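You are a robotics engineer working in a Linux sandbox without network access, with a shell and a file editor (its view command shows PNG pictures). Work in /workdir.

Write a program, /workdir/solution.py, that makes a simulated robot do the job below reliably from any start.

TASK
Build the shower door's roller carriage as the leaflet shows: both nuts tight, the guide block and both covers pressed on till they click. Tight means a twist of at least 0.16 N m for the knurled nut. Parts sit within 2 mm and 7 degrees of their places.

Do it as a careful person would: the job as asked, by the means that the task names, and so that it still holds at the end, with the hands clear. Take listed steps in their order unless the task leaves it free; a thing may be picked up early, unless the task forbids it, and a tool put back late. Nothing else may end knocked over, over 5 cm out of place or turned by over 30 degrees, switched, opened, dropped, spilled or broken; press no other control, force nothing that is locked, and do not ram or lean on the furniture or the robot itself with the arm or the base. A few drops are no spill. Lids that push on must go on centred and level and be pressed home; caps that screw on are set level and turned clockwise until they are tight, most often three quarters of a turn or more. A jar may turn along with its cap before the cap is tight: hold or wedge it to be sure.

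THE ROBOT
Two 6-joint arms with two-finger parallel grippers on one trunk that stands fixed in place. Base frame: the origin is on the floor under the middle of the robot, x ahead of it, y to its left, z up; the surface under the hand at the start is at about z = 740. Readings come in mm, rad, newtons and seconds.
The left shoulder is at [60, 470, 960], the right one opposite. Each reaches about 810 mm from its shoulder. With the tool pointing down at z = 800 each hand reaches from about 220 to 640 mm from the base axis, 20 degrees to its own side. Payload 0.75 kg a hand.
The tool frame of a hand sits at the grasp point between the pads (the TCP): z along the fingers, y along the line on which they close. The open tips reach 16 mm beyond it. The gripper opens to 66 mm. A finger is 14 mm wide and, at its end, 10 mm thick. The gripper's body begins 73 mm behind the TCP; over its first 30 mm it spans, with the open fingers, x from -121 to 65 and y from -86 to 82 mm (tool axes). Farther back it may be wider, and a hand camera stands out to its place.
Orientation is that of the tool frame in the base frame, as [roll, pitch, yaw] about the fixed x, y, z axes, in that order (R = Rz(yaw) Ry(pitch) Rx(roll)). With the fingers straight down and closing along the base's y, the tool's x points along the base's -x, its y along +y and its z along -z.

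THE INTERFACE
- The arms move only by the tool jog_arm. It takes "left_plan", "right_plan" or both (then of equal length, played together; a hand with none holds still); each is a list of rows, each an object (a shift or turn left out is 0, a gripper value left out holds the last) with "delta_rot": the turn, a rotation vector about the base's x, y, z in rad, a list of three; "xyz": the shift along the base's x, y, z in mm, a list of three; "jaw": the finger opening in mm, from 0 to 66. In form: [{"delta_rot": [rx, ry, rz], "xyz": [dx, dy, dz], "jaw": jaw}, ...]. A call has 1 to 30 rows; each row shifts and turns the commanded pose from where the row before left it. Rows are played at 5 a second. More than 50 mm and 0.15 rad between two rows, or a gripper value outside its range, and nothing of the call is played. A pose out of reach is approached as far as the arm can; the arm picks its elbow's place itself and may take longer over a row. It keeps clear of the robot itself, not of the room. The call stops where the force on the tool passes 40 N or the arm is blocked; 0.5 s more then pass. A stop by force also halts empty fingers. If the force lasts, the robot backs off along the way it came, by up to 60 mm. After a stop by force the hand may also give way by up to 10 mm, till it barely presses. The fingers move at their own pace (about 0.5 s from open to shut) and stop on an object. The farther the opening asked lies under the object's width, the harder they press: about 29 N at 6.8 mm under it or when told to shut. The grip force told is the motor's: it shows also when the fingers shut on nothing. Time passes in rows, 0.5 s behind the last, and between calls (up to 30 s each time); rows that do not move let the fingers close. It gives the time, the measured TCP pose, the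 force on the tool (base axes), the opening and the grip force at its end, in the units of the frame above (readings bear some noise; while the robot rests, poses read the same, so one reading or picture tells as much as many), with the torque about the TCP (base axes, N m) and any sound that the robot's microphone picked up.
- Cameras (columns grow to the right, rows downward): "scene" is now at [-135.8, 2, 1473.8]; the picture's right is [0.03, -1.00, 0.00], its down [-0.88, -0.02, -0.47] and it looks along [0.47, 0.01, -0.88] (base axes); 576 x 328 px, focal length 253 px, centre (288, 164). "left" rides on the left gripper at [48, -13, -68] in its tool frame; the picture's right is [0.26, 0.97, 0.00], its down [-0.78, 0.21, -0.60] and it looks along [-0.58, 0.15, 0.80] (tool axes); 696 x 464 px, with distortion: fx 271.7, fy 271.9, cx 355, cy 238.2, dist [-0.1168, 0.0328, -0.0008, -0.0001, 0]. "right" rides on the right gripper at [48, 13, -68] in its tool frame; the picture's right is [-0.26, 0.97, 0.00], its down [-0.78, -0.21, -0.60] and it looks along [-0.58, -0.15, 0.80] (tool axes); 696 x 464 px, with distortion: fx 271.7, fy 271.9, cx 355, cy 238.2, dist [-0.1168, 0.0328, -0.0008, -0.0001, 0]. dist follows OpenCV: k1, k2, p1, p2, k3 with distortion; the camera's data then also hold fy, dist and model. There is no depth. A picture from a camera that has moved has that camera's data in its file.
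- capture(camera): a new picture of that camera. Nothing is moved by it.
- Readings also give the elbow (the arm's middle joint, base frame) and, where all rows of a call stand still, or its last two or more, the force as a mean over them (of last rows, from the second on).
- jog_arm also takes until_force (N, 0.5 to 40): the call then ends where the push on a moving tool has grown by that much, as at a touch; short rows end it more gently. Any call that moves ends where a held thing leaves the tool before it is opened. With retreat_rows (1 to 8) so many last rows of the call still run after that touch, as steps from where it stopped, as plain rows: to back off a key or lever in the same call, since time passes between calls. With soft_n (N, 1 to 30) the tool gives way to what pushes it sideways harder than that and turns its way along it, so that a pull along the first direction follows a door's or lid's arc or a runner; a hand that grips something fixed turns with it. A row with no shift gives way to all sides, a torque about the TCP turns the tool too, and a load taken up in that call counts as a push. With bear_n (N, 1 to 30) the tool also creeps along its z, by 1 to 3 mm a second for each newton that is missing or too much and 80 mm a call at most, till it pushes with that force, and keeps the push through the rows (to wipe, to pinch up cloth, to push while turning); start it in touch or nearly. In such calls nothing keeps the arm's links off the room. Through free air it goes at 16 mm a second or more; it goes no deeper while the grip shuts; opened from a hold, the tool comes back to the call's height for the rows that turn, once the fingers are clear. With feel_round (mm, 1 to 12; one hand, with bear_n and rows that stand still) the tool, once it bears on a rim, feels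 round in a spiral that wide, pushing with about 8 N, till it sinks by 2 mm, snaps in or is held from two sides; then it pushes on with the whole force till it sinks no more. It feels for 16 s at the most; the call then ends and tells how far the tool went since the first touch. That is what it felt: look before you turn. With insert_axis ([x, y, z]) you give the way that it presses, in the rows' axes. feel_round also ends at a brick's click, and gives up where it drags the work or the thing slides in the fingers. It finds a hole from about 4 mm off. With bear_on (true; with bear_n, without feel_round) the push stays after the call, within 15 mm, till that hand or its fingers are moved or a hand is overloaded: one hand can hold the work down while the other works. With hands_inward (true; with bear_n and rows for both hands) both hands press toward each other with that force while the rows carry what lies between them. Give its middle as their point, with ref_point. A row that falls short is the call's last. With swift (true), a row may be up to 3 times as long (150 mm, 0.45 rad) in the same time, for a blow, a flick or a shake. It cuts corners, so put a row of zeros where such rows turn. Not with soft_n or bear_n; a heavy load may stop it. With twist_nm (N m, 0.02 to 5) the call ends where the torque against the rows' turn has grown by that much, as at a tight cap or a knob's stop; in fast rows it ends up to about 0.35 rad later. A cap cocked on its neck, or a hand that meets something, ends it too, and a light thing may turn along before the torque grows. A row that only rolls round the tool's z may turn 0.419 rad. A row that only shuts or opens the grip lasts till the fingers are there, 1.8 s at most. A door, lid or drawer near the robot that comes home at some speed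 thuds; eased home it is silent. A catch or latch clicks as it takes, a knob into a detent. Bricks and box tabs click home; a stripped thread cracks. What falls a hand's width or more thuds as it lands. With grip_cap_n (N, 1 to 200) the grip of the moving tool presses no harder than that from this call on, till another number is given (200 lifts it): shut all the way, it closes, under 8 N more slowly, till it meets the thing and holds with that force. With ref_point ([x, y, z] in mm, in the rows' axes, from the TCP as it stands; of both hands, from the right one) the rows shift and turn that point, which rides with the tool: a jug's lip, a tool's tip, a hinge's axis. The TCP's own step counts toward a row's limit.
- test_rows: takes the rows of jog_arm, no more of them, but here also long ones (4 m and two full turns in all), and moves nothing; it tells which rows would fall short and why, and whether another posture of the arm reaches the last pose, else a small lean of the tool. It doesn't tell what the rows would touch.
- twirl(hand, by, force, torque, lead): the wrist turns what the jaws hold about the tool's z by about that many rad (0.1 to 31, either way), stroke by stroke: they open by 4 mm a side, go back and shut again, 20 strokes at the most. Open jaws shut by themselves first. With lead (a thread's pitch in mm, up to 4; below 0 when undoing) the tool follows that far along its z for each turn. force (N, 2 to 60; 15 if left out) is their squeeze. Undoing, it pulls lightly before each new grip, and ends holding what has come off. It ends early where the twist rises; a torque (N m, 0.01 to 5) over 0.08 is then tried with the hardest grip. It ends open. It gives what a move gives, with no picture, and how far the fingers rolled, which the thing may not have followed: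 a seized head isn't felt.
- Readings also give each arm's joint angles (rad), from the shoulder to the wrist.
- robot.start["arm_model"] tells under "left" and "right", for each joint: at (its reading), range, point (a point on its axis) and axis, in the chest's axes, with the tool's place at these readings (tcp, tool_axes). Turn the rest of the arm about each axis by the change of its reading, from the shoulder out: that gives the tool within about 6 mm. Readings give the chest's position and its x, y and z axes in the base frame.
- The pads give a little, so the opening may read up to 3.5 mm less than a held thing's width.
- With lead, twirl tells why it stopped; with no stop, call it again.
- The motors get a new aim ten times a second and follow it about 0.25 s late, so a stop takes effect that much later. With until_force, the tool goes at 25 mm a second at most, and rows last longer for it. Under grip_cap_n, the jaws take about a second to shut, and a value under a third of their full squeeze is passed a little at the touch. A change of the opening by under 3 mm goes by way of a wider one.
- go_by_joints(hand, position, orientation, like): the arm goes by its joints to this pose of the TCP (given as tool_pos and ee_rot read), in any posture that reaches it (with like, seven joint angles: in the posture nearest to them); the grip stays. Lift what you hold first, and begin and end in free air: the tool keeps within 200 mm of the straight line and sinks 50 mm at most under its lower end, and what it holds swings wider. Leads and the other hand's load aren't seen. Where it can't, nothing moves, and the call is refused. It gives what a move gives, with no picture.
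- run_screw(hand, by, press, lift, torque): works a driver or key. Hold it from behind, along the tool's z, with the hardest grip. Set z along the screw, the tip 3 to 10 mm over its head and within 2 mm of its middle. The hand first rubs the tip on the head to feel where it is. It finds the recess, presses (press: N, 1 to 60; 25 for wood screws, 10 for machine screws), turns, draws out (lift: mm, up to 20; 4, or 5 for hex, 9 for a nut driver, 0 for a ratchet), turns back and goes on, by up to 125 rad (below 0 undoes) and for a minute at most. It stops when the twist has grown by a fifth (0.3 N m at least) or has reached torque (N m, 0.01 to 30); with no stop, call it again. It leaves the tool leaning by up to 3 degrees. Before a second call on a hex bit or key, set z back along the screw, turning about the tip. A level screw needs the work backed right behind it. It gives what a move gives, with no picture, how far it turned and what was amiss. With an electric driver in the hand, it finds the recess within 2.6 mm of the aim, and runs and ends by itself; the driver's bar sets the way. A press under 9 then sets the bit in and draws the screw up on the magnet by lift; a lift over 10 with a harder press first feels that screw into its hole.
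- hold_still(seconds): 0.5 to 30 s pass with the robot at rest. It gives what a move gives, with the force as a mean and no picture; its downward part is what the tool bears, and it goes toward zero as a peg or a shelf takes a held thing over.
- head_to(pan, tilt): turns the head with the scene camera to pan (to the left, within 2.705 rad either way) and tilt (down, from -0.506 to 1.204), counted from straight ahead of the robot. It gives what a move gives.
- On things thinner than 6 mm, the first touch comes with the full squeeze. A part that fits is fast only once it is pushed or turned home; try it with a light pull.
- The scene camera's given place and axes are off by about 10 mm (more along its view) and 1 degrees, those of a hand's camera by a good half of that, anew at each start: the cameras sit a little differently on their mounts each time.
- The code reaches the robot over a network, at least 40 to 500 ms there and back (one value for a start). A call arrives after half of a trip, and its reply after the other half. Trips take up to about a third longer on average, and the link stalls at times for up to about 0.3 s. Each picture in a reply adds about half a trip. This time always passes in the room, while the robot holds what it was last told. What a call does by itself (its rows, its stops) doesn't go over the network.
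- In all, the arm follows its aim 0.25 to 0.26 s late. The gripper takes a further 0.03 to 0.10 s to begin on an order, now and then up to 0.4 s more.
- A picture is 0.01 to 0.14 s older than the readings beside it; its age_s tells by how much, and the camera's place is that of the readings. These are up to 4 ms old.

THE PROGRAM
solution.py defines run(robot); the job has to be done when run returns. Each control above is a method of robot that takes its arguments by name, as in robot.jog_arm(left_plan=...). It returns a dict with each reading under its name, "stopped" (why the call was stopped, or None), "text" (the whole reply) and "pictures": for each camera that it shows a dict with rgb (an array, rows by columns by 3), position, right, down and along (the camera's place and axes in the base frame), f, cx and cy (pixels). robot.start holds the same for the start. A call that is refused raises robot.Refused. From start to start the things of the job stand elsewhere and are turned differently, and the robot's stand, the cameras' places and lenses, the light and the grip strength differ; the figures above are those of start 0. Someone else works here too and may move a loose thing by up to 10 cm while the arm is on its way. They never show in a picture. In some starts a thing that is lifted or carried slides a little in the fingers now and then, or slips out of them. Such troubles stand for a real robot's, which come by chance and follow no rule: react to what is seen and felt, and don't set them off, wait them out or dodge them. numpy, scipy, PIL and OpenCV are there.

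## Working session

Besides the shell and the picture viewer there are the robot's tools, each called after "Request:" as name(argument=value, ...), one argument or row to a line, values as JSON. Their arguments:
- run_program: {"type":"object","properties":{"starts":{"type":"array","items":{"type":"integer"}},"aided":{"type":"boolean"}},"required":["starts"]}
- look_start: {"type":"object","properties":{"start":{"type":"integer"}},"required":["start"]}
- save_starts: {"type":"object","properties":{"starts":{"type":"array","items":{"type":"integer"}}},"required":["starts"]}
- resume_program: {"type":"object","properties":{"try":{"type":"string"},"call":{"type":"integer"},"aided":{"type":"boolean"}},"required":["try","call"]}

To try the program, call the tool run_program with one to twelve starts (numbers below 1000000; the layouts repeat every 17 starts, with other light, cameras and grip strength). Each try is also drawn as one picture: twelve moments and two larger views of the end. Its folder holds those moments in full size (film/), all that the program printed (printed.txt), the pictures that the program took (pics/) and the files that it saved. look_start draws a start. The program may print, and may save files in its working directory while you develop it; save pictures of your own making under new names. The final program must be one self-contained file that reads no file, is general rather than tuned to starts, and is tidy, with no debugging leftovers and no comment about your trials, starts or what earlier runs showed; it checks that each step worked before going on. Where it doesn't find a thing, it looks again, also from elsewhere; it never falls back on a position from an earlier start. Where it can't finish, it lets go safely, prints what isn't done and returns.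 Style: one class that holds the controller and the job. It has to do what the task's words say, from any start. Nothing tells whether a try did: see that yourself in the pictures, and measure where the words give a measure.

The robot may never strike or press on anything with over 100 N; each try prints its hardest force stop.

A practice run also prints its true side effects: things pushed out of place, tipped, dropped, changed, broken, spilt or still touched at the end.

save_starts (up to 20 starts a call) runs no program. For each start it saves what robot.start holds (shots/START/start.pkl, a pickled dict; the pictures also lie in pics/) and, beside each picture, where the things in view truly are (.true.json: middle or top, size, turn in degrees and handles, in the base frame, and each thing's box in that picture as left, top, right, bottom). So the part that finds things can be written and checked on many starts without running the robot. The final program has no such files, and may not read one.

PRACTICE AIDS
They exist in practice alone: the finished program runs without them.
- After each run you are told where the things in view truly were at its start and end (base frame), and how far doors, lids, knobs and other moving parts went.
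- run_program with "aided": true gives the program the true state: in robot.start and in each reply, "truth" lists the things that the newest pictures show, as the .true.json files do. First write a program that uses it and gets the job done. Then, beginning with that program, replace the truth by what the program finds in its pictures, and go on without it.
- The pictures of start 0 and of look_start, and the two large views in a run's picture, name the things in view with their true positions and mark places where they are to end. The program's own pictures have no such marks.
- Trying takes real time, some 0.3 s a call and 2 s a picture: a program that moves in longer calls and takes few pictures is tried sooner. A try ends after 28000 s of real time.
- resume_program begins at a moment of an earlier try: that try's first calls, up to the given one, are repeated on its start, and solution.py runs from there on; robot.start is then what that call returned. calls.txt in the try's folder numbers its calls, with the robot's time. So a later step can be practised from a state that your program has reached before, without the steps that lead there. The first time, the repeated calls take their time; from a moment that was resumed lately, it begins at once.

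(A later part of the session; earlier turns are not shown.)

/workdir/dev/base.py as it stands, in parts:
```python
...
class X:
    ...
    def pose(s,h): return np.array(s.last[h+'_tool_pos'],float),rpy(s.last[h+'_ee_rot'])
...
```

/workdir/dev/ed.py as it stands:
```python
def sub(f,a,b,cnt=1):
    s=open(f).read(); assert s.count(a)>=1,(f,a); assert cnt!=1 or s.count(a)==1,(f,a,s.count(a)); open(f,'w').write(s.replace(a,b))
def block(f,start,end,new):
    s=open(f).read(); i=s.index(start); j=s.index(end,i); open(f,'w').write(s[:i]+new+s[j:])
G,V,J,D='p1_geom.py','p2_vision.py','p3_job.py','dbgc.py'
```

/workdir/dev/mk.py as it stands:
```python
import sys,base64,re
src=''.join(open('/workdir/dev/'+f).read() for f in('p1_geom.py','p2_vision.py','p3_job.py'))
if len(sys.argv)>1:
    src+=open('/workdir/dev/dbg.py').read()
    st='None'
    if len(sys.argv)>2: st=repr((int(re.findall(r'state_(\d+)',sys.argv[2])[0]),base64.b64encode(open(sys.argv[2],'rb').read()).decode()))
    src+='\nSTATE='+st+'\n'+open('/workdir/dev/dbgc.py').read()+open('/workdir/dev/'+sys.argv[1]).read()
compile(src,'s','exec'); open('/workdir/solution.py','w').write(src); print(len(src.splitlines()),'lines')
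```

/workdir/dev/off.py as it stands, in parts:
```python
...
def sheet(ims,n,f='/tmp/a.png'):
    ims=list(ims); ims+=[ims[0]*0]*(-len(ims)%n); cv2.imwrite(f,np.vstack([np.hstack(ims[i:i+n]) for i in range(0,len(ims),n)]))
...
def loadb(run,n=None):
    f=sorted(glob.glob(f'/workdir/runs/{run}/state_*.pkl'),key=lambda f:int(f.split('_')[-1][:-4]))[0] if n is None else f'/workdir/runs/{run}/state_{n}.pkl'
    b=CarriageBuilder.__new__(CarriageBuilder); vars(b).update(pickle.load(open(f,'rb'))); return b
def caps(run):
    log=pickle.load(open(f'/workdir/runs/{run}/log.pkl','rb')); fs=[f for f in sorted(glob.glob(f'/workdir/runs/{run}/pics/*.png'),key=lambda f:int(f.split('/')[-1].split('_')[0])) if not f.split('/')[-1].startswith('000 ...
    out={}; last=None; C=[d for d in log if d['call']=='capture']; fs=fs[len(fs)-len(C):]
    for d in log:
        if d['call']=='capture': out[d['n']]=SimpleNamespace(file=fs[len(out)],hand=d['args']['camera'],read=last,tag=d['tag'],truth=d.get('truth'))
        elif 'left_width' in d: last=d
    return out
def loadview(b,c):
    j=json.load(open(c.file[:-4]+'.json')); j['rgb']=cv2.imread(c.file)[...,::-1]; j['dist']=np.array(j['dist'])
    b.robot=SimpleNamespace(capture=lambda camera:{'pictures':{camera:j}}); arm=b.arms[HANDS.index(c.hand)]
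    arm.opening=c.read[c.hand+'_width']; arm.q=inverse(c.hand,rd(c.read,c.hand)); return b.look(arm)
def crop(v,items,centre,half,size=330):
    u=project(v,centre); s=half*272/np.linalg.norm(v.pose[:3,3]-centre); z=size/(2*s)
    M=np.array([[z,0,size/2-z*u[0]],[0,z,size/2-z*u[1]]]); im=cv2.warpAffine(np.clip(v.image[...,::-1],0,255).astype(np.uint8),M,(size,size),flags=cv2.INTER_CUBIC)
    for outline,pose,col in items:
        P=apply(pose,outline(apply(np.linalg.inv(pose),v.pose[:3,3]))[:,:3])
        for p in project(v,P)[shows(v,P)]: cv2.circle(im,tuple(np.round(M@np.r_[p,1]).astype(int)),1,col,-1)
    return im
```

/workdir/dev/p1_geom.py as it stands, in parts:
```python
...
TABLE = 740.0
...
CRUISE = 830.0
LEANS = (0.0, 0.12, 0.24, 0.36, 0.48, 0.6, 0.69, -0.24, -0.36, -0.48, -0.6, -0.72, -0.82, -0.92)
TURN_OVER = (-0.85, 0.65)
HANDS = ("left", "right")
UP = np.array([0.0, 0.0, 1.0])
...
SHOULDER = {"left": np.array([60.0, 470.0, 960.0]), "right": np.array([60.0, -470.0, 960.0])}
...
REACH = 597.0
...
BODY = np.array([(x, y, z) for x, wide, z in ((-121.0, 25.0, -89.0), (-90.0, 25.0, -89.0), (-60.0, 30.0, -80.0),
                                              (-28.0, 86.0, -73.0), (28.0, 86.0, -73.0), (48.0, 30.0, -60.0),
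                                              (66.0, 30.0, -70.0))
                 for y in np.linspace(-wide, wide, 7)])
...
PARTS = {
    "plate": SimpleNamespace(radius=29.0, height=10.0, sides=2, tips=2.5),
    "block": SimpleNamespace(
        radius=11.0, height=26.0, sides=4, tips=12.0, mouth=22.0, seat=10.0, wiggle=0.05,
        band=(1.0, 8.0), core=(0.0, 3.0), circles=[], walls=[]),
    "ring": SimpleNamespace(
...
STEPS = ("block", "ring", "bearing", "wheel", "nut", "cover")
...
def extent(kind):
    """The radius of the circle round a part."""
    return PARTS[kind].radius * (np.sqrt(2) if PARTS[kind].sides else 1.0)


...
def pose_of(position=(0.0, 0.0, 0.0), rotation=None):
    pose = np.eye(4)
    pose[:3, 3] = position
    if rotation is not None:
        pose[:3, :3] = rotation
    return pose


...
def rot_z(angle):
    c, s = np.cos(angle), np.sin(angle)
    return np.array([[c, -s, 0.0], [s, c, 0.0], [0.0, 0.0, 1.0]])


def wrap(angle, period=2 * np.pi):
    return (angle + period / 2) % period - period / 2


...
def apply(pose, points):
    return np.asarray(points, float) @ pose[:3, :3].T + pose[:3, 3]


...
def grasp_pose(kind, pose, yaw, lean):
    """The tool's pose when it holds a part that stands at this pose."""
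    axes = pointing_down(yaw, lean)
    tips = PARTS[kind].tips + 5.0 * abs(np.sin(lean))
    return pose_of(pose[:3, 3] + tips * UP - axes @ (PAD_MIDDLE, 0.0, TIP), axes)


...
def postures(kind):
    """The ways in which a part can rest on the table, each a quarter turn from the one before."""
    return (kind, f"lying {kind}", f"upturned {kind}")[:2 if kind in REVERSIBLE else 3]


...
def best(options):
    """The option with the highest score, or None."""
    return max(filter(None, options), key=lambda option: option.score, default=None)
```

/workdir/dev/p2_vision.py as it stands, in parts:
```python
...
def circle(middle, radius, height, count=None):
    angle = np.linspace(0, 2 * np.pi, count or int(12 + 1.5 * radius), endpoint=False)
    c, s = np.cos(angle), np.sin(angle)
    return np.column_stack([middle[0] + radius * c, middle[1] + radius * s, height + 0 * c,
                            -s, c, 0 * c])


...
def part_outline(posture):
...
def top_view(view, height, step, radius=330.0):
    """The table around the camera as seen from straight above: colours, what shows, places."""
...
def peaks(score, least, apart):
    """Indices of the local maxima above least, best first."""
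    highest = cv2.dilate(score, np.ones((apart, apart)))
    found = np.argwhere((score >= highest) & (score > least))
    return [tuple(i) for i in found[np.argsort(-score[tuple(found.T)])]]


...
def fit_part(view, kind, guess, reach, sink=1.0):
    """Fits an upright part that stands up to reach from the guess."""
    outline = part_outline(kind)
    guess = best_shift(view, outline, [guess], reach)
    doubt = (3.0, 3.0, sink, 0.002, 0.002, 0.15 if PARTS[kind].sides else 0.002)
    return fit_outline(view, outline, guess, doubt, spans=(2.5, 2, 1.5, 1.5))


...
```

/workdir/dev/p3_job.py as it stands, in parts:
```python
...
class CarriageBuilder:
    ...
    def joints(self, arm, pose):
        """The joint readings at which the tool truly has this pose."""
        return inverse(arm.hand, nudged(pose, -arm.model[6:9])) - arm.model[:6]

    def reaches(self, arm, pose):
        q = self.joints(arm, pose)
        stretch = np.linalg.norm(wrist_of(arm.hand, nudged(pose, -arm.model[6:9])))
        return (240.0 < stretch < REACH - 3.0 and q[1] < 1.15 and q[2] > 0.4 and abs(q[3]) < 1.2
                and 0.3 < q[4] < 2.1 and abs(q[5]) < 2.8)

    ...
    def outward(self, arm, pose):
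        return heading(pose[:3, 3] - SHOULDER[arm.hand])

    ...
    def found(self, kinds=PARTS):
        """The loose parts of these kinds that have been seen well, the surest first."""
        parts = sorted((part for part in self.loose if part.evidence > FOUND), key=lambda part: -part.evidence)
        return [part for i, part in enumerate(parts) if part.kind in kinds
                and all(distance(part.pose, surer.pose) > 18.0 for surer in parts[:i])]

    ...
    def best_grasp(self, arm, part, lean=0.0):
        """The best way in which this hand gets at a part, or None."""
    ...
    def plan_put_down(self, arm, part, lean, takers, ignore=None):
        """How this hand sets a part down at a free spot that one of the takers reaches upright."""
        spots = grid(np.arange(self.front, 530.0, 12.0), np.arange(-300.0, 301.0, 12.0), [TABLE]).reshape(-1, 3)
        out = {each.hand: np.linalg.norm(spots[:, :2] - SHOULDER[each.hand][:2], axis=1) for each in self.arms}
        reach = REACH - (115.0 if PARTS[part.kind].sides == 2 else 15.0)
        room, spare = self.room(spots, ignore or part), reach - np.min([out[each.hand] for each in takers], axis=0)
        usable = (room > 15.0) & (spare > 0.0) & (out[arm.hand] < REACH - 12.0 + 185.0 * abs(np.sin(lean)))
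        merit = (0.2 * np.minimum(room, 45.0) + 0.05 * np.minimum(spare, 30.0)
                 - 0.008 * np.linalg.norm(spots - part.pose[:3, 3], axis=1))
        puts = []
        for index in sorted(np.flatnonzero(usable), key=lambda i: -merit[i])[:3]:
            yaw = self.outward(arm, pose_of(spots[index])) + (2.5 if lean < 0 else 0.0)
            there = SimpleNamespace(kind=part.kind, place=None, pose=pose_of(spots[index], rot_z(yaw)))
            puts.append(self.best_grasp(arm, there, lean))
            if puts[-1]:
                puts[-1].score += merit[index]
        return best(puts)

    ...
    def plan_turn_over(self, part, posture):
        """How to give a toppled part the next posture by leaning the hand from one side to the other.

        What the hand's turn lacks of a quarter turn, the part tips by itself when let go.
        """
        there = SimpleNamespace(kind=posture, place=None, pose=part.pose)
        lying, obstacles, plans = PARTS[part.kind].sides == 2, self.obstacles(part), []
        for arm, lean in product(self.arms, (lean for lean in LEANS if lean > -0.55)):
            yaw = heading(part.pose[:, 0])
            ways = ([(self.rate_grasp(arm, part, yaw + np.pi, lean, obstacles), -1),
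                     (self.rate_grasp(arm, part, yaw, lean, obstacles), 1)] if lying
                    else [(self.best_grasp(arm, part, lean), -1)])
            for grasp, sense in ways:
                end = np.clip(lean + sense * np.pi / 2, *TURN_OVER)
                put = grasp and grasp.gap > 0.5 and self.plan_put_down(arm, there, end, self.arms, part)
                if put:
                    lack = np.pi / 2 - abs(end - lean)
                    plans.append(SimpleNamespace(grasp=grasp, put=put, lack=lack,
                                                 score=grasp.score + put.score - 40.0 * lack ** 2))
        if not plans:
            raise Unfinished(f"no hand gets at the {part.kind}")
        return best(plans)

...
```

```bash
cd /workdir/dev; export OMP_NUM_THREADS=1
cat > /tmp/t.py <<'E'
exec(open('/workdir/dev/off.py').read())
b=loadb('023_start12',53)
print(b.front)
for kind in STEPS:
  for posture in postures(kind):
    row=[]
    for lean in (-1.1,-1.0,-0.92,-0.85,-0.72,-0.6,0.48,0.6,0.65,0.69,0.75):
        t=grasp_pose(posture,pose_of((0,0,TABLE)),0,lean)
        row.append(apply(t,BODY)[:,2].min()-TABLE)
    print(posture,np.array(row).round(0))
arm=b.arms[0]
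for lean in (-0.85,0.65):
  for yaw in np.arange(-3,3.1,.5):
    P=pose_of((380,150,TABLE)); t=grasp_pose('lying nut',P,b.outward(arm,P)+yaw,lean); print(lean,yaw,b.reaches(arm,t),b.joints(arm,t))
part=b.found(['nut'])[0]
there=SimpleNamespace(kind='lying nut',place=None,pose=part.pose)
print(b.plan_put_down(arm,there,-0.85,b.arms,part))
E
python3 /tmp/t.py
```

```text
300.1488212979808
block [-46. -31. -19.  -8.  12.  31.  61.  50.  45.  41.  35.]
lying block [-56. -41. -29. -18.   3.  22.  51.  40.  36.  32.  26.]
upturned block [-54. -39. -27. -16.   4.  23.  53.  42.  37.  33.  27.]
ring [-56. -41. -29. -18.   3.  22.  51.  40.  36.  32.  26.]
lying ring [-56. -41. -29. -18.   3.  22.  51.  40.  36.  32.  26.]
bearing [-55. -40. -28. -17.   4.  23.  52.  42.  37.  33.  27.]
lying bearing [-53. -38. -26. -15.   6.  25.  54.  44.  39.  35.  29.]
wheel [-57. -42. -29. -18.   2.  21.  51.  40.  35.  31.  25.]
lying wheel [-40. -25. -12.  -1.  19.  38.  68.  57.  52.  48.  42.]
upturned wheel [-56. -41. -29. -18.   3.  22.  51.  40.  36.  32.  26.]
nut [-54. -39. -27. -16.   5.  24.  53.  43.  38.  34.  28.]
lying nut [-54. -39. -27. -16.   5.  24.  53.  43.  38.  34.  28.]
upturned nut [-56. -41. -29. -18.   3.  22.  51.  40.  36.  32.  26.]
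cover [-49. -34. -22. -11.   9.  28.  58.  47.  42.  38.  32.]
lying cover [-50. -35. -23. -12.   9.  28.  57.  47.  42.  38.  32.]
upturned cover [-56. -41. -29. -18.   3.  22.  51.  40.  36.  32.  26.]
-0.85 -3.0 False [-0.85  0.58  2.31  2.82  0.63  0.06]
-0.85 -2.5 False [-1.07  0.63  2.14  1.82  0.71  0.46]
-0.85 -2.0 True [-1.15  0.75  1.82  1.14  0.99  0.7 ]
-0.85 -1.5 True [-1.11  0.92  1.41  0.77  1.37  0.72]
-0.85 -1.0 True [-1.03  1.13  0.95  0.53  1.76  0.61]
-0.85 -0.5 False [-0.91  1.49  0.2   0.33  2.27  0.43]
-0.85 0.0 False [-0.78  1.49  0.2  -0.02  2.34 -0.04]
-0.85 0.5 False [-0.65  1.49  0.2  -0.37  2.27 -0.51]
-0.85 1.0 True [-0.53  1.13  0.95 -0.57  1.77 -0.69]
-0.85 1.5 True [-0.44  0.92  1.41 -0.81  1.37 -0.8 ]
-0.85 2.0 True [-0.41  0.75  1.81 -1.18  0.99 -0.78]
-0.85 2.5 False [-0.48  0.63  2.14 -1.86  0.71 -0.54]
-0.85 3.0 False [-0.7   0.58  2.31 -2.86  0.63 -0.14]
0.65 -3.0 False [-0.74  1.16  0.77 -0.09  1.9   2.99]
0.65 -2.5 True [-0.64  1.06  0.96 -0.32  1.73  2.65]
0.65 -2.0 True [-0.55  0.92  1.27 -0.53  1.45  2.38]
0.65 -1.5 True [-0.5   0.77  1.6  -0.76  1.11  2.2 ]
0.65 -1.0 True [-0.5   0.63  1.9  -1.09  0.75  2.1 ]
0.65 -0.5 False [-0.6   0.54  2.12 -1.7   0.42  2.21]
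0.65 0.0 False [-0.78  0.5   2.2  -3.16  0.24  3.1 ]
0.65 0.5 False [-0.95  0.54  2.12  1.66  0.42 -2.3 ]
0.65 1.0 True [-1.05  0.63  1.9   1.05  0.75 -2.19]
0.65 1.5 True [-1.06  0.76  1.6   0.72  1.11 -2.28]
0.65 2.0 True [-1.    0.92  1.27  0.49  1.44 -2.47]
0.65 2.5 True [-0.91  1.06  0.96  0.28  1.73 -2.73]
0.65 3.0 False [-0.81  1.16  0.77  0.05  1.9  -3.07]
None
```

```bash
cd /workdir/dev; export OMP_NUM_THREADS=1
python3 - <<'E'
from ed import *
sub(G,"LEANS = (0.0, 0.12, 0.24, 0.36, 0.48, 0.6, 0.69, -0.24, -0.36, -0.48, -0.6, -0.72, -0.82, -0.92)\nTURN_OVER = (-0.85, 0.65)",
"LEANS = (0.0, 0.12, 0.24, 0.36, 0.48, 0.6, 0.72, 0.84, -0.24, -0.36, -0.48, -0.6, -0.66)\nTURN_OVER = (-0.66, 0.84)")
sub(J,"""            yaw = self.outward(arm, pose_of(spots[index])) + (2.5 if lean < 0 else 0.0)
""","""            yaw = self.outward(arm, pose_of(spots[index])) + (np.pi / 2 if lying else 2.5 * (lean < 0))
""")
sub(J,"""        reach = REACH - (115.0 if PARTS[part.kind].sides == 2 else 15.0)
""","""        lying = PARTS[part.kind].sides == 2
        reach = REACH - (70.0 if lying else 15.0)
""")
sub(J,"for arm, lean in product(self.arms, (lean for lean in LEANS if lean > -0.55)):","for arm, lean in product(self.arms, (lean for lean in LEANS if abs(lean) > 0.4)):")
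E
cat > /tmp/t.py <<'E'
exec(open('/workdir/dev/off.py').read())
b=loadb('023_start12',53)
arm=b.arms[0]
for r in (300,350,400,450,500,550):
  for lean in (-0.66,0.84):
    P=pose_of(SHOULDER['left']*(1,1,0)+(r*.8,-r*.6,TABLE))
    print(r,lean,''.join('#' if b.reaches(arm,grasp_pose('lying nut',P,b.outward(arm,P)+yaw,lean)) else '.' for yaw in np.arange(-3,3.1,.2)))
for kind in STEPS:
    for part in b.found([kind]):
        t=time.time()
        try: plan=b.plan_turn_over(part,'lying '+kind)
        except Unfinished as e: print(e); continue
        g,u=plan.grasp,plan.put
        print(part.kind,g.arm.hand,g.part.pose[:2,3],'yaw %.2f lean %.2f gap %.1f'%(wrap(g.yaw-b.outward(g.arm,g.part.pose)),g.lean,g.gap),u.part.pose[:2,3],'yaw %.2f lean %.2f gap %.1f lack %.2f'%(wrap(u.yaw-b.outward(u.arm,u.part.pose)),u.lean,u.gap,plan.lack),'%.1fs'%(time.time()-t))
E
python3 /tmp/t.py
```

```text
300 -0.66 .....#####################.....
300 0.84 ....#####.............####.....
350 -0.66 .....#####################.....
350 0.84 ...#######...........######....
400 -0.66 .....#####################.....
400 0.84 ..########...........#######...
450 -0.66 ....#########.....#########....
450 0.84 ....######...........######....
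500 -0.66 ...#######...........######....
500 0.84 ......####...........####......
550 -0.66 ..######...............######..
550 0.84 ........###.........###........
block right [ 425.56 -320.51] yaw 2.14 lean 0.84 gap 21.2 [ 420.15 -300.  ] yaw 1.57 lean -0.66 gap 4.9 lack 0.07 0.1s
ring left [445.86  10.9 ] yaw -0.52 lean 0.72 gap 15.7 [348.15  60.  ] yaw 1.57 lean -0.66 gap 7.2 lack 0.19 0.3s
ring right [ 343.77 -288.05] yaw 1.57 lean 0.72 gap 6.9 [ 408.15 -252.  ] yaw 1.57 lean -0.66 gap 7.2 lack 0.19 0.2s
bearing left [434.21  83.85] yaw -1.31 lean 0.84 gap 12.7 [444.15 168.  ] yaw 1.57 lean -0.66 gap 10.5 lack 0.07 0.3s
no hand gets at the bearing
wheel left [535.52   1.02] yaw -0.52 lean 0.84 gap 11.0 [456.15 180.  ] yaw 1.57 lean -0.66 gap 23.8 lack 0.07 0.3s
no hand gets at the wheel
nut right [405.45 -39.73] yaw 0.79 lean 0.72 gap 11.3 [ 360.15 -132.  ] yaw -1.57 lean -0.66 gap 9.5 lack 0.19 0.3s
nut left [321.77 276.19] yaw -1.31 lean 0.84 gap 13.7 [324.15 276.  ] yaw -1.57 lean -0.66 gap 5.0 lack 0.07 0.3s
cover left [371.96 137.08] yaw -1.31 lean 0.84 gap 18.2 [360.15 132.  ] yaw 1.57 lean -0.66 gap 4.1 lack 0.07 0.5s
no hand gets at the cover
```

```bash
cd /workdir/dev; export OMP_NUM_THREADS=1
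python3 - <<'E'
from ed import *
block(J,"        puts = []\n        for index in sorted(np.flatnonzero(usable)","    def plan_relay",'''        puts = []
        for index in sorted(np.flatnonzero(usable), key=lambda i: -merit[i])[:160:4]:
            yaw = self.outward(arm, pose_of(spots[index])) + (np.pi / 2 if lying else 2.5 * (lean < 0))
            there = SimpleNamespace(kind=part.kind, place=None, pose=pose_of(spots[index], rot_z(yaw)))
            put = self.best_grasp(arm, there, lean)
            if put:
                put.score += merit[index]
                puts.append(put)
            if len(puts) == 3:
                break
        return best(puts)

''')
E
python3 /tmp/t.py | tail -11; python3 mk.py e11.py ../runs/023_start12/state_53.pkl
```

```text
block right [ 425.56 -320.51] yaw 2.14 lean 0.84 gap 21.2 [ 420.15 -276.  ] yaw 1.57 lean -0.66 gap 7.2 lack 0.07 0.3s
ring left [445.86  10.9 ] yaw -0.52 lean 0.72 gap 15.7 [348.15  60.  ] yaw 1.57 lean -0.66 gap 7.2 lack 0.19 0.6s
ring right [ 343.77 -288.05] yaw 1.57 lean 0.72 gap 6.9 [ 420.15 -228.  ] yaw 1.57 lean -0.66 gap 7.2 lack 0.19 0.4s
bearing left [434.21  83.85] yaw -1.31 lean 0.84 gap 12.7 [444.15 168.  ] yaw 1.57 lean -0.66 gap 10.5 lack 0.07 0.7s
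bearing left [523.65 265.89] yaw 1.05 lean 0.84 gap 12.7 [492.15 228.  ] yaw 1.57 lean -0.66 gap 10.0 lack 0.07 0.4s
wheel left [535.52   1.02] yaw -0.52 lean 0.84 gap 11.0 [456.15 180.  ] yaw 1.57 lean -0.66 gap 23.8 lack 0.07 0.4s
wheel right [ 330.43 -225.45] yaw -1.31 lean 0.72 gap 16.6 [ 300.15 -204.  ] yaw -1.57 lean -0.66 gap 2.8 lack 0.19 0.5s
nut right [405.45 -39.73] yaw 0.79 lean 0.72 gap 11.3 [ 360.15 -132.  ] yaw -1.57 lean -0.66 gap 9.5 lack 0.19 0.8s
nut left [321.77 276.19] yaw -1.31 lean 0.84 gap 13.7 [324.15 276.  ] yaw -1.57 lean -0.66 gap 5.0 lack 0.07 0.8s
cover right [371.96 137.08] yaw 0.26 lean 0.84 gap 12.9 [ 432.15 -192.  ] yaw -1.57 lean -0.66 gap 13.5 lack 0.07 0.7s
cover right [ 440.2  -111.82] yaw 1.05 lean 0.84 gap 18.2 [ 432.15 -168.  ] yaw -1.57 lean -0.66 gap 13.5 lack 0.07 0.8s
1893 lines
```

Request:
resume_program(
  try="023_start12",
  call=53,
  aided=true,
)

```text
start 12: the program ran to its end; ended at 575 s after 199 calls; force stops 0; side effects: none; picture: runs/024_start12/film.png
truly, at the start (base frame, mm): carriage plate middle [285.0, -6.0, 768.0], turned 122.0 degrees; spacer ring middle [441.0, 10.0, 745.0], turned 170.0 degrees; ball bearing middle [518.0, 266.0, 747.0], turned 43.0 degrees; grooved wheel middle [531.0, 1.0, 749.0], turned 52.0 degrees; spacer ring middle [340.0, -289.0, 745.0], turned -83.0 degrees; ball bearing middle [429.0, 83.0, 747.0], turned 99.0 degrees; grooved wheel middle [326.0, -227.0, 749.0], turned 111.0 degrees; knurled nut middle [401.0, -41.0, 747.0], turned 16.0 degrees; axle cover middle [366.0, 136.0, 750.0], turned 19.0 degrees; knurled nut middle [316.0, 275.0, 747.0], turned -179.0 degrees; axle cover middle [435.0, -112.0, 750.0], turned 22.0 degrees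; guide block middle [421.0, -321.0, 753.0], turned -128.0 degrees
truly, at the end (base frame, mm): 
eel -> upturned wheel right [ 350.57 -274.34] yaw 1.57 lean -0.66 gap 22.4 [ 528.15 -204.  ] yaw 1.05 lean 0.84 gap 11.4 lack 0.07
[180] spot lying wheel True m0.62 s1.00 [ 2.74 -3.87] in tool [ -3.43  -0.87 110.26]
[183] spot lying wheel True m0.77 s0.87 [-0.03  1.01] in tool [-11.65  -1.64  31.26]
[184] settle 1 [-0.11 -2.67 -0.84] -> [-0.28  0.64  0.24]
[185] shut True [-9.45  0.   34.43] tilt 34.5 w 54.9 g 28.6
[188] held upturned wheel m0.36 [15.41  0.   19.52] [-3.3  -0.72 -0.1   0.03 -0.14 -0.58] w 54.8
[188] new parts [('ring', array([385.1 ,  -9.17]), 0.11)]
[202] truth {'name': 'grooved wheel', 'centre': [326.0, -227.0, 749.0], 'size': [56.0, 55.0, 18.0], 'yaw': 111.0, 'tilt': 0, 'foot_top_z': [740.0, 758.0]} [ 527.66 -205.55]
[202] checkpoint 
[202] TURN nut -> lying nut left [321.77 276.19] yaw -1.31 lean 0.84 gap 13.7 [324.15 276.  ] yaw -1.57 lean -0.66 gap 5.0 lack 0.07
[205] spot nut True m0.90 s1.00 [-0.17  1.06] in tool [ 6.47 -0.4  69.93]
[205] new parts [('cover', array([470.3 , 154.95]), 0.25), ('ring', array([503.21,  91.1 ]), 0.13)]
[208] spot nut True m0.74 s1.00 [-0.1  -0.12] in tool [ 9.36 -1.06 22.7 ]
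[209] shut True [ 9.38 -0.   22.08] tilt 42.5 w 26.2 g 31.6
[212] held lying nut m0.66 [-4.4  -0.06 28.39] [-0.03 -0.06 -0.03 -0.07 -0.51  1.57] w 26.2
[225] truth {'name': 'knurled nut', 'centre': [316.0, 275.0, 747.0], 'size': [27.0, 27.0, 14.0], 'yaw': -179.0, 'tilt': 0, 'foot_top_z': [740.0, 754.0]} [324.77 275.24]
[225] checkpoint 
[225] TURN lying nut -> upturned nut left [324.77 275.24] yaw 1.57 lean -0.60 gap 19.0 [324.15 300.  ] yaw -1.31 lean 0.84 gap 3.4 lack 0.13
[227] spot lying nut True m0.58 s1.00 [-3.52 -2.29] in tool [ 4.69 -1.3  77.52]
[230] spot lying nut True m0.62 s1.00 [ 0.17 -0.01] in tool [-0.67 -1.78 22.51]
[231] settle 1 [-1.12  1.42  0.21] -> [ 0.19 -0.75  0.49]
[232] shut True [-1.73  0.   22.22] tilt 32.3 w 26.3 g 31.0
[236] held upturned nut m0.66 [ 4.67  1.47 16.85] [-7.7   1.47 -0.03  0.01  1.29 -0.2 ] w 26.3
[236] new parts [('cover', array([422.96, 129.48]), 0.11)]
[249] truth {'name': 'knurled nut', 'centre': [316.0, 275.0, 747.0], 'size': [27.0, 27.0, 14.0], 'yaw': -179.0, 'tilt': 0, 'foot_top_z': [740.0, 754.0]} [325.61 299.93]
[249] checkpoint 
[249] TURN cover -> lying cover right [ 344.4  -171.77] yaw -1.57 lean 0.84 gap 12.1 [ 360.15 -204.  ] yaw -1.57 lean -0.66 gap 11.5 lack 0.07
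[252] spot cover False m0.00 s1.00 [ 7.4  -0.45] in tool [13.61  3.08 73.83]
[252] pick failed
calls 252 cpu 26
```

```bash
cd /workdir/runs/024_start12; cut -c1-220 printed.txt | head -70; ls | head -100; ls pics | wc -l
```

```text
[53] TURN block -> lying block right [ 425.56 -320.51] yaw 2.14 lean 0.84 gap 21.2 [ 420.15 -276.  ] yaw 1.57 lean -0.66 gap 7.2 lack 0.07
[56] spot block True m0.86 s1.00 [-2.22  0.6 ] in tool [10.49 -2.15 79.66]
[56] new parts [('cover', array([ 532.7 , -137.29]), 0.17), ('ring', array([ 294.63, -187.9 ]), 0.16)]
[59] spot block True m0.55 s1.00 [ 0.47 -0.34] in tool [13.38 -0.74 25.03]
[60] shut True [14.42  0.   25.02] tilt 42.7 w 21.1 g 29.7
[63] held lying block m0.75 [-2.76  0.21 25.69] [-0.21  0.21 -0.05  0.05  0.13  0.69] w 21.1
[63] new parts [('cover', array([ 633.93, -190.54]), 0.11)]
[77] truth {'name': 'guide block', 'centre': [416.0, -272.0, 751.0], 'size': [22.0, 22.0, 26.0], 'yaw': -152.0, 'tilt': 90, 'foot_top_z': [740.0, 762.0]} [ 420.28 -275.19]
[77] checkpoint 
[77] TURN lying block -> upturned block right [ 420.28 -275.19] yaw -1.58 lean -0.60 gap 16.7 [ 432.15 -300.  ] yaw 1.57 lean 0.84 gap 13.2 lack 0.13
[79] spot lying block True m0.95 s1.00 [0.96 4.22] in tool [ 4.8   3.05 74.37]
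[79] new parts [('block', array([ 422.13, -272.43]), 0.34)]
[82] spot lying block True m0.83 s1.00 [ 0.55 -0.14] in tool [ 0.21  3.78 22.21]
[83] settle 1 [-2.62 -2.87  1.64] -> [ 0.13 -0.32  1.3 ]
[84] shut True [-0.94 -0.   21.43] tilt 33.0 w 21.4 g 29.0
[88] held upturned block m0.67 [15.22  0.34 22.11] [-0.85  0.34  0.11  0.05  1.4  -0.17] w 21.3
[88] new parts [('cover', array([ 512.28, -115.59]), 0.18), ('ring', array([519.55, -66.67]), 0.15), ('ring', array([ 313.8 , -204.45]), 0.19)]
[102] truth {'name': 'guide block', 'centre': [428.0, -301.0, 754.0], 'size': [22.0, 22.0, 26.0], 'yaw': 24.0, 'tilt': 175, 'foot_top_z': [740.0, 768.0]} [ 432.1  -298.96]
[102] checkpoint 
[102] TURN ring -> lying ring right [ 343.77 -288.05] yaw 1.31 lean 0.84 gap 11.4 [ 432.15 -228.  ] yaw 1.57 lean -0.66 gap 7.2 lack 0.07
[104] spot ring True m0.74 s1.00 [0.57 1.75] in tool [ 8.14 -0.4  68.05]
[104] new parts [('block', array([ 435.33, -298.16]), 0.69), ('cover', array([ 344.4 , -171.77]), 0.36)]
[107] spot ring True m0.45 s1.00 [0.37 2.39] in tool [ 4.2  -2.81 21.07]
[109] settle 2 [-1.71 -3.72 -1.67] -> [ 1.02 -0.8  -1.69]
[110] shut True [ 6.28  0.   19.11] tilt 44.1 w 18.6 g 32.9
[113] held lying ring m0.83 [-4.98 -0.11 23.75] [-1.33 -0.11 -0.   -0.01  1.01  0.01] w 18.6
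[127] truth {'name': 'spacer ring', 'centre': [340.0, -289.0, 745.0], 'size': [19.0, 19.0, 10.0], 'yaw': -83.0, 'tilt': 0, 'foot_top_z': [740.0, 750.0]} [ 432.11 -228.5 ]
[127] checkpoint 
[127] TURN bearing -> lying bearing left [523.65 265.89] yaw 1.05 lean 0.84 gap 12.7 [492.15 228.  ] yaw 1.57 lean -0.66 gap 10.0 lack 0.07
[130] spot bearing True m0.73 s1.00 [-0.18 -0.03] in tool [ 6.21 -0.69 72.11]
[130] new parts [('cover', array([609.42, 146.16]), 0.18)]
[133] spot bearing True m0.61 s1.00 [1.51 0.59] in tool [ 8.03  1.43 21.84]
[135] settle 2 [ 0.1  -1.65  0.48] -> [-0.29  0.6   0.43]
[136] shut True [ 9.16 -0.   20.94] tilt 42.7 w 28.7 g 31.4
[139] held lying bearing m0.56 [-6.03 -0.43 28.09] [-0.8  -0.43 -0.    0.02  1.32 -0.87] w 28.7
[153] truth {'name': 'ball bearing', 'centre': [518.0, 266.0, 747.0], 'size': [29.0, 29.0, 14.0], 'yaw': 43.0, 'tilt': 0, 'foot_top_z': [740.0, 754.0]} [494.37 227.58]
[153] checkpoint 
[153] TURN wheel -> lying wheel right [ 330.43 -225.45] yaw -2.62 lean 0.84 gap 11.0 [ 348.15 -276.  ] yaw -1.57 lean -0.66 gap 17.1 lack 0.07
[156] spot wheel True m0.81 s1.00 [-1.44 -4.7 ] in tool [ 0.54  1.47 78.43]
[156] new parts [('bearing', array([ 452.4 , -386.78]), 0.16)]
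[159] spot wheel False m0.57 s1.00 [4.98 5.77] in tool [10.24  3.25 13.98]
[161] settle 2 [-4.91 -5.02 -1.47] -> [ 1.05  0.55 -1.18]
[162] shut True [ 4.41 -0.   20.21] tilt 40.6 w 55.1 g 29.8
[165] held lying wheel m0.33 [-19.36   0.    36.27] [-1.62  0.39  0.02  0.24  0.07 -3.28] w 55.1
[178] truth {'name': 'grooved wheel', 'centre': [326.0, -227.0, 749.0], 'size': [56.0, 55.0, 18.0], 'yaw': 111.0, 'tilt': 0, 'foot_top_z': [740.0, 758.0]} [ 350.57 -274.34]
[178] checkpoint 
[178] TURN lying wheel -> upturned wheel right [ 350.57 -274.34] yaw 1.57 lean -0.66 gap 22.4 [ 528.15 -204.  ] yaw 1.05 lean 0.84 gap 11.4 lack 0.07
[180] spot lying wheel True m0.62 s1.00 [ 2.74 -3.87] in tool [ -3.43  -0.87 110.26]
[183] spot lying wheel True m0.77 s0.87 [-0.03  1.01] in tool [-11.65  -1.64  31.26]
[184] settle 1 [-0.11 -2.67 -0.84] -> [-0.28  0.64  0.24]
[185] shut True [-9.45  0.   34.43] tilt 34.5 w 54.9 g 28.6
[188] held upturned wheel m0.36 [15.41  0.   19.52] [-3.3  -0.72 -0.1   0.03 -0.14 -0.58] w 54.8
[188] new parts [('ring', array([385.1 ,  -9.17]), 0.11)]
[202] truth {'name': 'grooved wheel', 'centre': [326.0, -227.0, 749.0], 'size': [56.0, 55.0, 18.0], 'yaw': 111.0, 'tilt': 0, 'foot_top_z': [740.0, 758.0]} [ 527.66 -205.55]
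[202] checkpoint 
[202] TURN nut -> lying nut left [321.77 276.19] yaw -1.31 lean 0.84 gap 13.7 [324.15 276.  ] yaw -1.57 lean -0.66 gap 5.0 lack 0.07
[205] spot nut True m0.90 s1.00 [-0.17  1.06] in tool [ 6.47 -0.4  69.93]
[205] new parts [('cover', array([470.3 , 154.95]), 0.25), ('ring', array([503.21,  91.1 ]), 0.13)]
[208] spot nut True m0.74 s1.00 [-0.1  -0.12] in tool [ 9.36 -1.06 22.7 ]
[209] shut True [ 9.38 -0.   22.08] tilt 42.5 w 26.2 g 31.6
[212] held lying nut m0.66 [-4.4  -0.06 28.39] [-0.03 -0.06 -0.03 -0.07 -0.51  1.57] w 26.2
[225] truth {'name': 'knurled nut', 'centre': [316.0, 275.0, 747.0], 'size': [27.0, 27.0, 14.0], 'yaw': -179.0, 'tilt': 0, 'foot_top_z': [740.0, 754.0]} [324.77 275.24]
[225] checkpoint 
[225] TURN lying nut -> upturned nut left [324.77 275.24] yaw 1.57 lean -0.60 gap 19.0 [324.15 300.  ] yaw -1.31 lean 0.84 gap 3.4 lack 0.13
[227] spot lying nut True m0.58 s1.00 [-3.52 -2.29] in tool [ 4.69 -1.3  77.52]
[230] spot lying nut True m0.62 s1.00 [ 0.17 -0.01] in tool [-0.67 -1.78 22.51]
[231] settle 1 [-1.12  1.42  0.21] -> [ 0.19 -0.75  0.49]
[232] shut True [-1.73  0.   22.22] tilt 32.3 w 26.3 g 31.0
[236] held upturned nut m0.66 [ 4.67  1.47 16.85] [-7.7   1.47 -0.03  0.01  1.29 -0.2 ] w 26.3
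[236] new parts [('cover', array([422.96, 129.48]), 0.11)]
calls.txt
film
film.png
log.pkl
pics
printed.txt
solution.py
state_102.pkl
state_127.pkl
state_153.pkl
state_178.pkl
state_202.pkl
state_225.pkl
state_249.pkl
state_77.pkl
v100_top.jpg
v102_top.jpg
v104_spot.jpg
v107_spot.jpg
v113_held.jpg
v121_top.jpg
v123_top.jpg
v125_top.jpg
v127_top.jpg
v130_spot.jpg
v133_spot.jpg
v139_held.jpg
v147_top.jpg
v149_top.jpg
v151_top.jpg
v153_top.jpg
v156_spot.jpg
v159_spot.jpg
v165_held.jpg
v172_top.jpg
v174_top.jpg
v176_top.jpg
v178_top.jpg
v180_spot.jpg
v183_spot.jpg
v188_held.jpg
v196_top.jpg
v198_top.jpg
v200_top.jpg
v202_top.jpg
v205_spot.jpg
v208_spot.jpg
v212_held.jpg
v219_top.jpg
v221_top.jpg
v223_top.jpg
v225_top.jpg
v227_spot.jpg
v230_spot.jpg
v236_held.jpg
v243_top.jpg
v245_top.jpg
v247_top.jpg
v249_top.jpg
v252_spot.jpg
v56_spot.jpg
v59_spot.jpg
v63_held.jpg
v71_top.jpg
v73_top.jpg
v75_top.jpg
v77_top.jpg
v79_spot.jpg
v82_spot.jpg
v88_held.jpg
v96_top.jpg
v98_top.jpg
116
```

View /workdir/runs/024_start12/film.png

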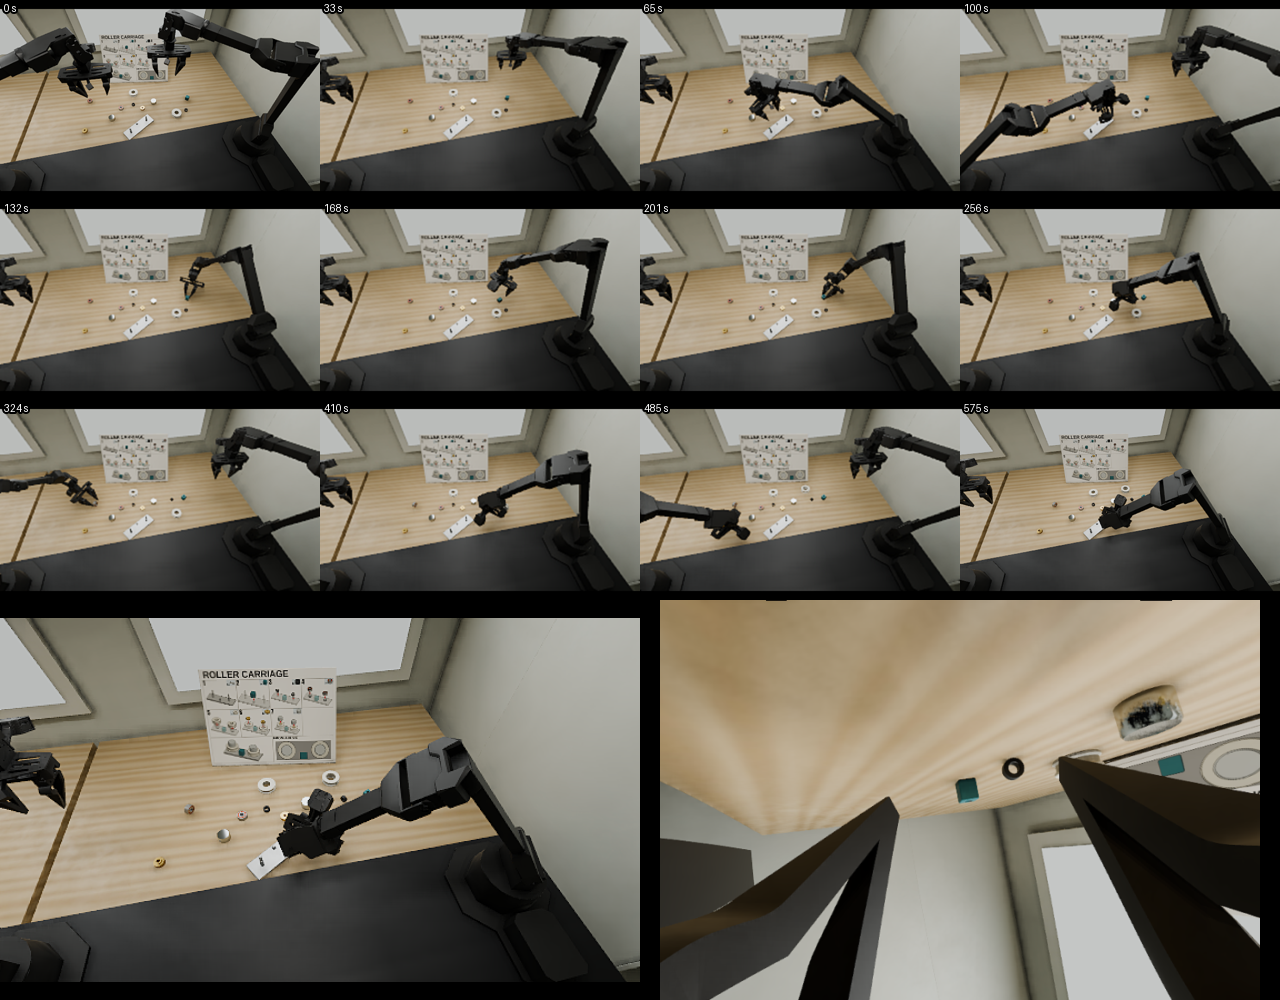

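```bash
cd /workdir/dev; export OMP_NUM_THREADS=1
cat > /tmp/t.py <<'E'
exec(open('/workdir/dev/off.py').read())
run='024_start12'; b=loadb(run,77); C=caps(run)
for a in b.arms: a.held=None
ims=[]
for n,c in C.items():
    if not c.tag: continue
    p,x,y,yaw=c.tag.split('|'); pose=pose_of((float(x),float(y),TABLE),rot_z(float(yaw)))
    v=loadview(b,c)
    if len(ims)%4==3: 
        ims.append(None); continue
    f=fit_part(v,p,pose,8.0,0.03)
    print(n,p,'%.2f'%f.match,(f.pose-pose)[:2,3])
    ctr=f.pose[:3,3]+PARTS[p].height/2*UP; h=extent(p)*1.1+8
    ims.append([crop(v,[],ctr,h,215),crop(v,[(part_outline(p),f.pose,(0,0,255))],ctr,h,215)])
ims=[i for p in ims if p for i in p]
sheet(ims[:24],6,'/tmp/a.png'); sheet(ims[24:],6,'/tmp/b.png')
E
python3 /tmp/t.py
```

```text
71 lying block 0.90 [1.1  4.04]
73 lying block 1.00 [0.89 4.24]
75 lying block 0.82 [0.46 3.86]
96 upturned block 0.89 [ 1.51 -1.79]
98 upturned block 0.94 [ 1.3  -1.88]
100 upturned block 0.91 [ 0.72 -2.01]
121 lying ring 0.76 [3.32 2.39]
123 lying ring 0.91 [3.12 3.43]
125 lying ring 0.78 [2.82 3.29]
147 lying bearing 0.46 [-7.4   3.91]
149 lying bearing 0.55 [-6.37  5.04]
151 lying bearing 0.52 [-8.22  5.23]
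172 lying wheel 0.54 [ 2.73 -3.85]
174 lying wheel 0.60 [ 3.43 -3.28]
176 lying wheel 0.67 [ 2.33 -3.52]
196 upturned wheel 0.63 [-0.54 -0.16]
198 upturned wheel 0.71 [-0.86 -0.31]
200 upturned wheel 0.68 [-0.45 -0.77]
219 lying nut 0.66 [-1.89  0.63]
221 lying nut 0.62 [-0.41  0.51]
223 lying nut 0.78 [-1.19  1.35]
243 upturned nut 0.50 [0.56 5.31]
245 upturned nut 0.56 [0.46 4.77]
247 upturned nut 0.55 [0.42 4.97]
```

View /tmp/a.png

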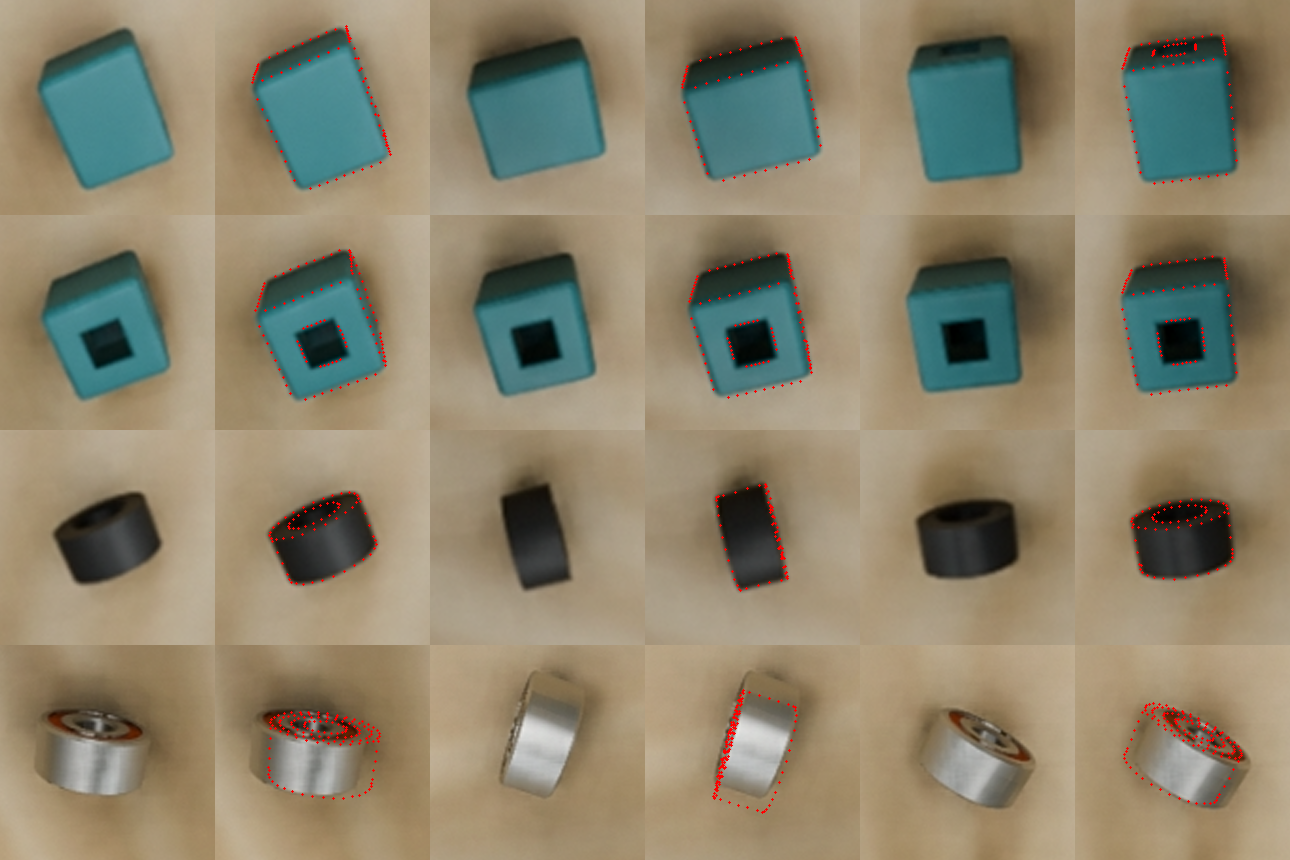

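View /tmp/b.png

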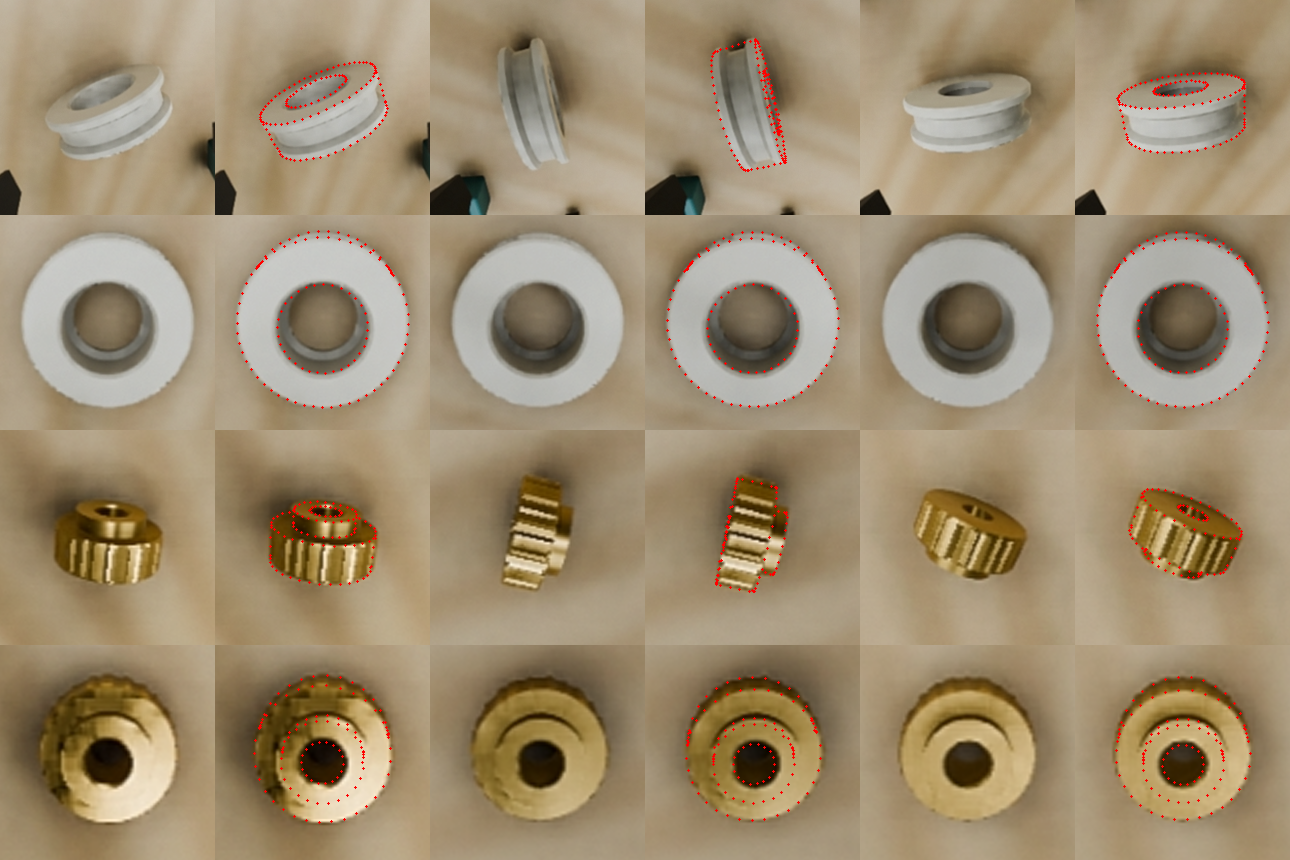

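```bash
cd /workdir/dev; export OMP_NUM_THREADS=1
cat > /tmp/t.py <<'E'
exec(open('/workdir/dev/off.py').read())
run='024_start12'; b=loadb(run,77); C=caps(run)
for a in b.arms: a.held=None
ims=[]
tagged=[(n,c) for n,c in C.items() if c.tag]
for n,c in tagged[3::4][2:]:
    v=loadview(b,c)
    col,valid,places=top_view(v,12.0,1.5,240.)
    soft=cv2.GaussianBlur(np.log(col+20),(0,0),0.8)
    g=np.sqrt((cv2.Sobel(soft,-1,0,1)**2+cv2.Sobel(soft,-1,1,0)**2).sum(-1))/8
    e=np.clip((g-0.03)/0.05,0,1)*cv2.erode(np.float32(valid),np.ones((5,5)))
    s=cv2.GaussianBlur(np.float32(e),(0,0),7)
    im=np.clip(col[...,::-1]*valid[...,None],0,255).astype(np.uint8).copy()
    for i in peaks(s,0.1,21):
        cv2.circle(im,(int(i[1]),int(i[0])),2,(0,0,255),-1); cv2.putText(im,'%.2f'%s[i],(int(i[1])+8,int(i[0])),0,.35,(255,0,0))
    pad=lambda a:np.pad(a,((0,322-a.shape[0]),(0,322-a.shape[1]),(0,0)))[::-1,::-1][::-1,::-1]
    ims+=[pad(im),pad(np.dstack([e*255]*3).astype(np.uint8))]
sheet(ims,4)
E
python3 /tmp/t.py
```

```text
(no output)
```

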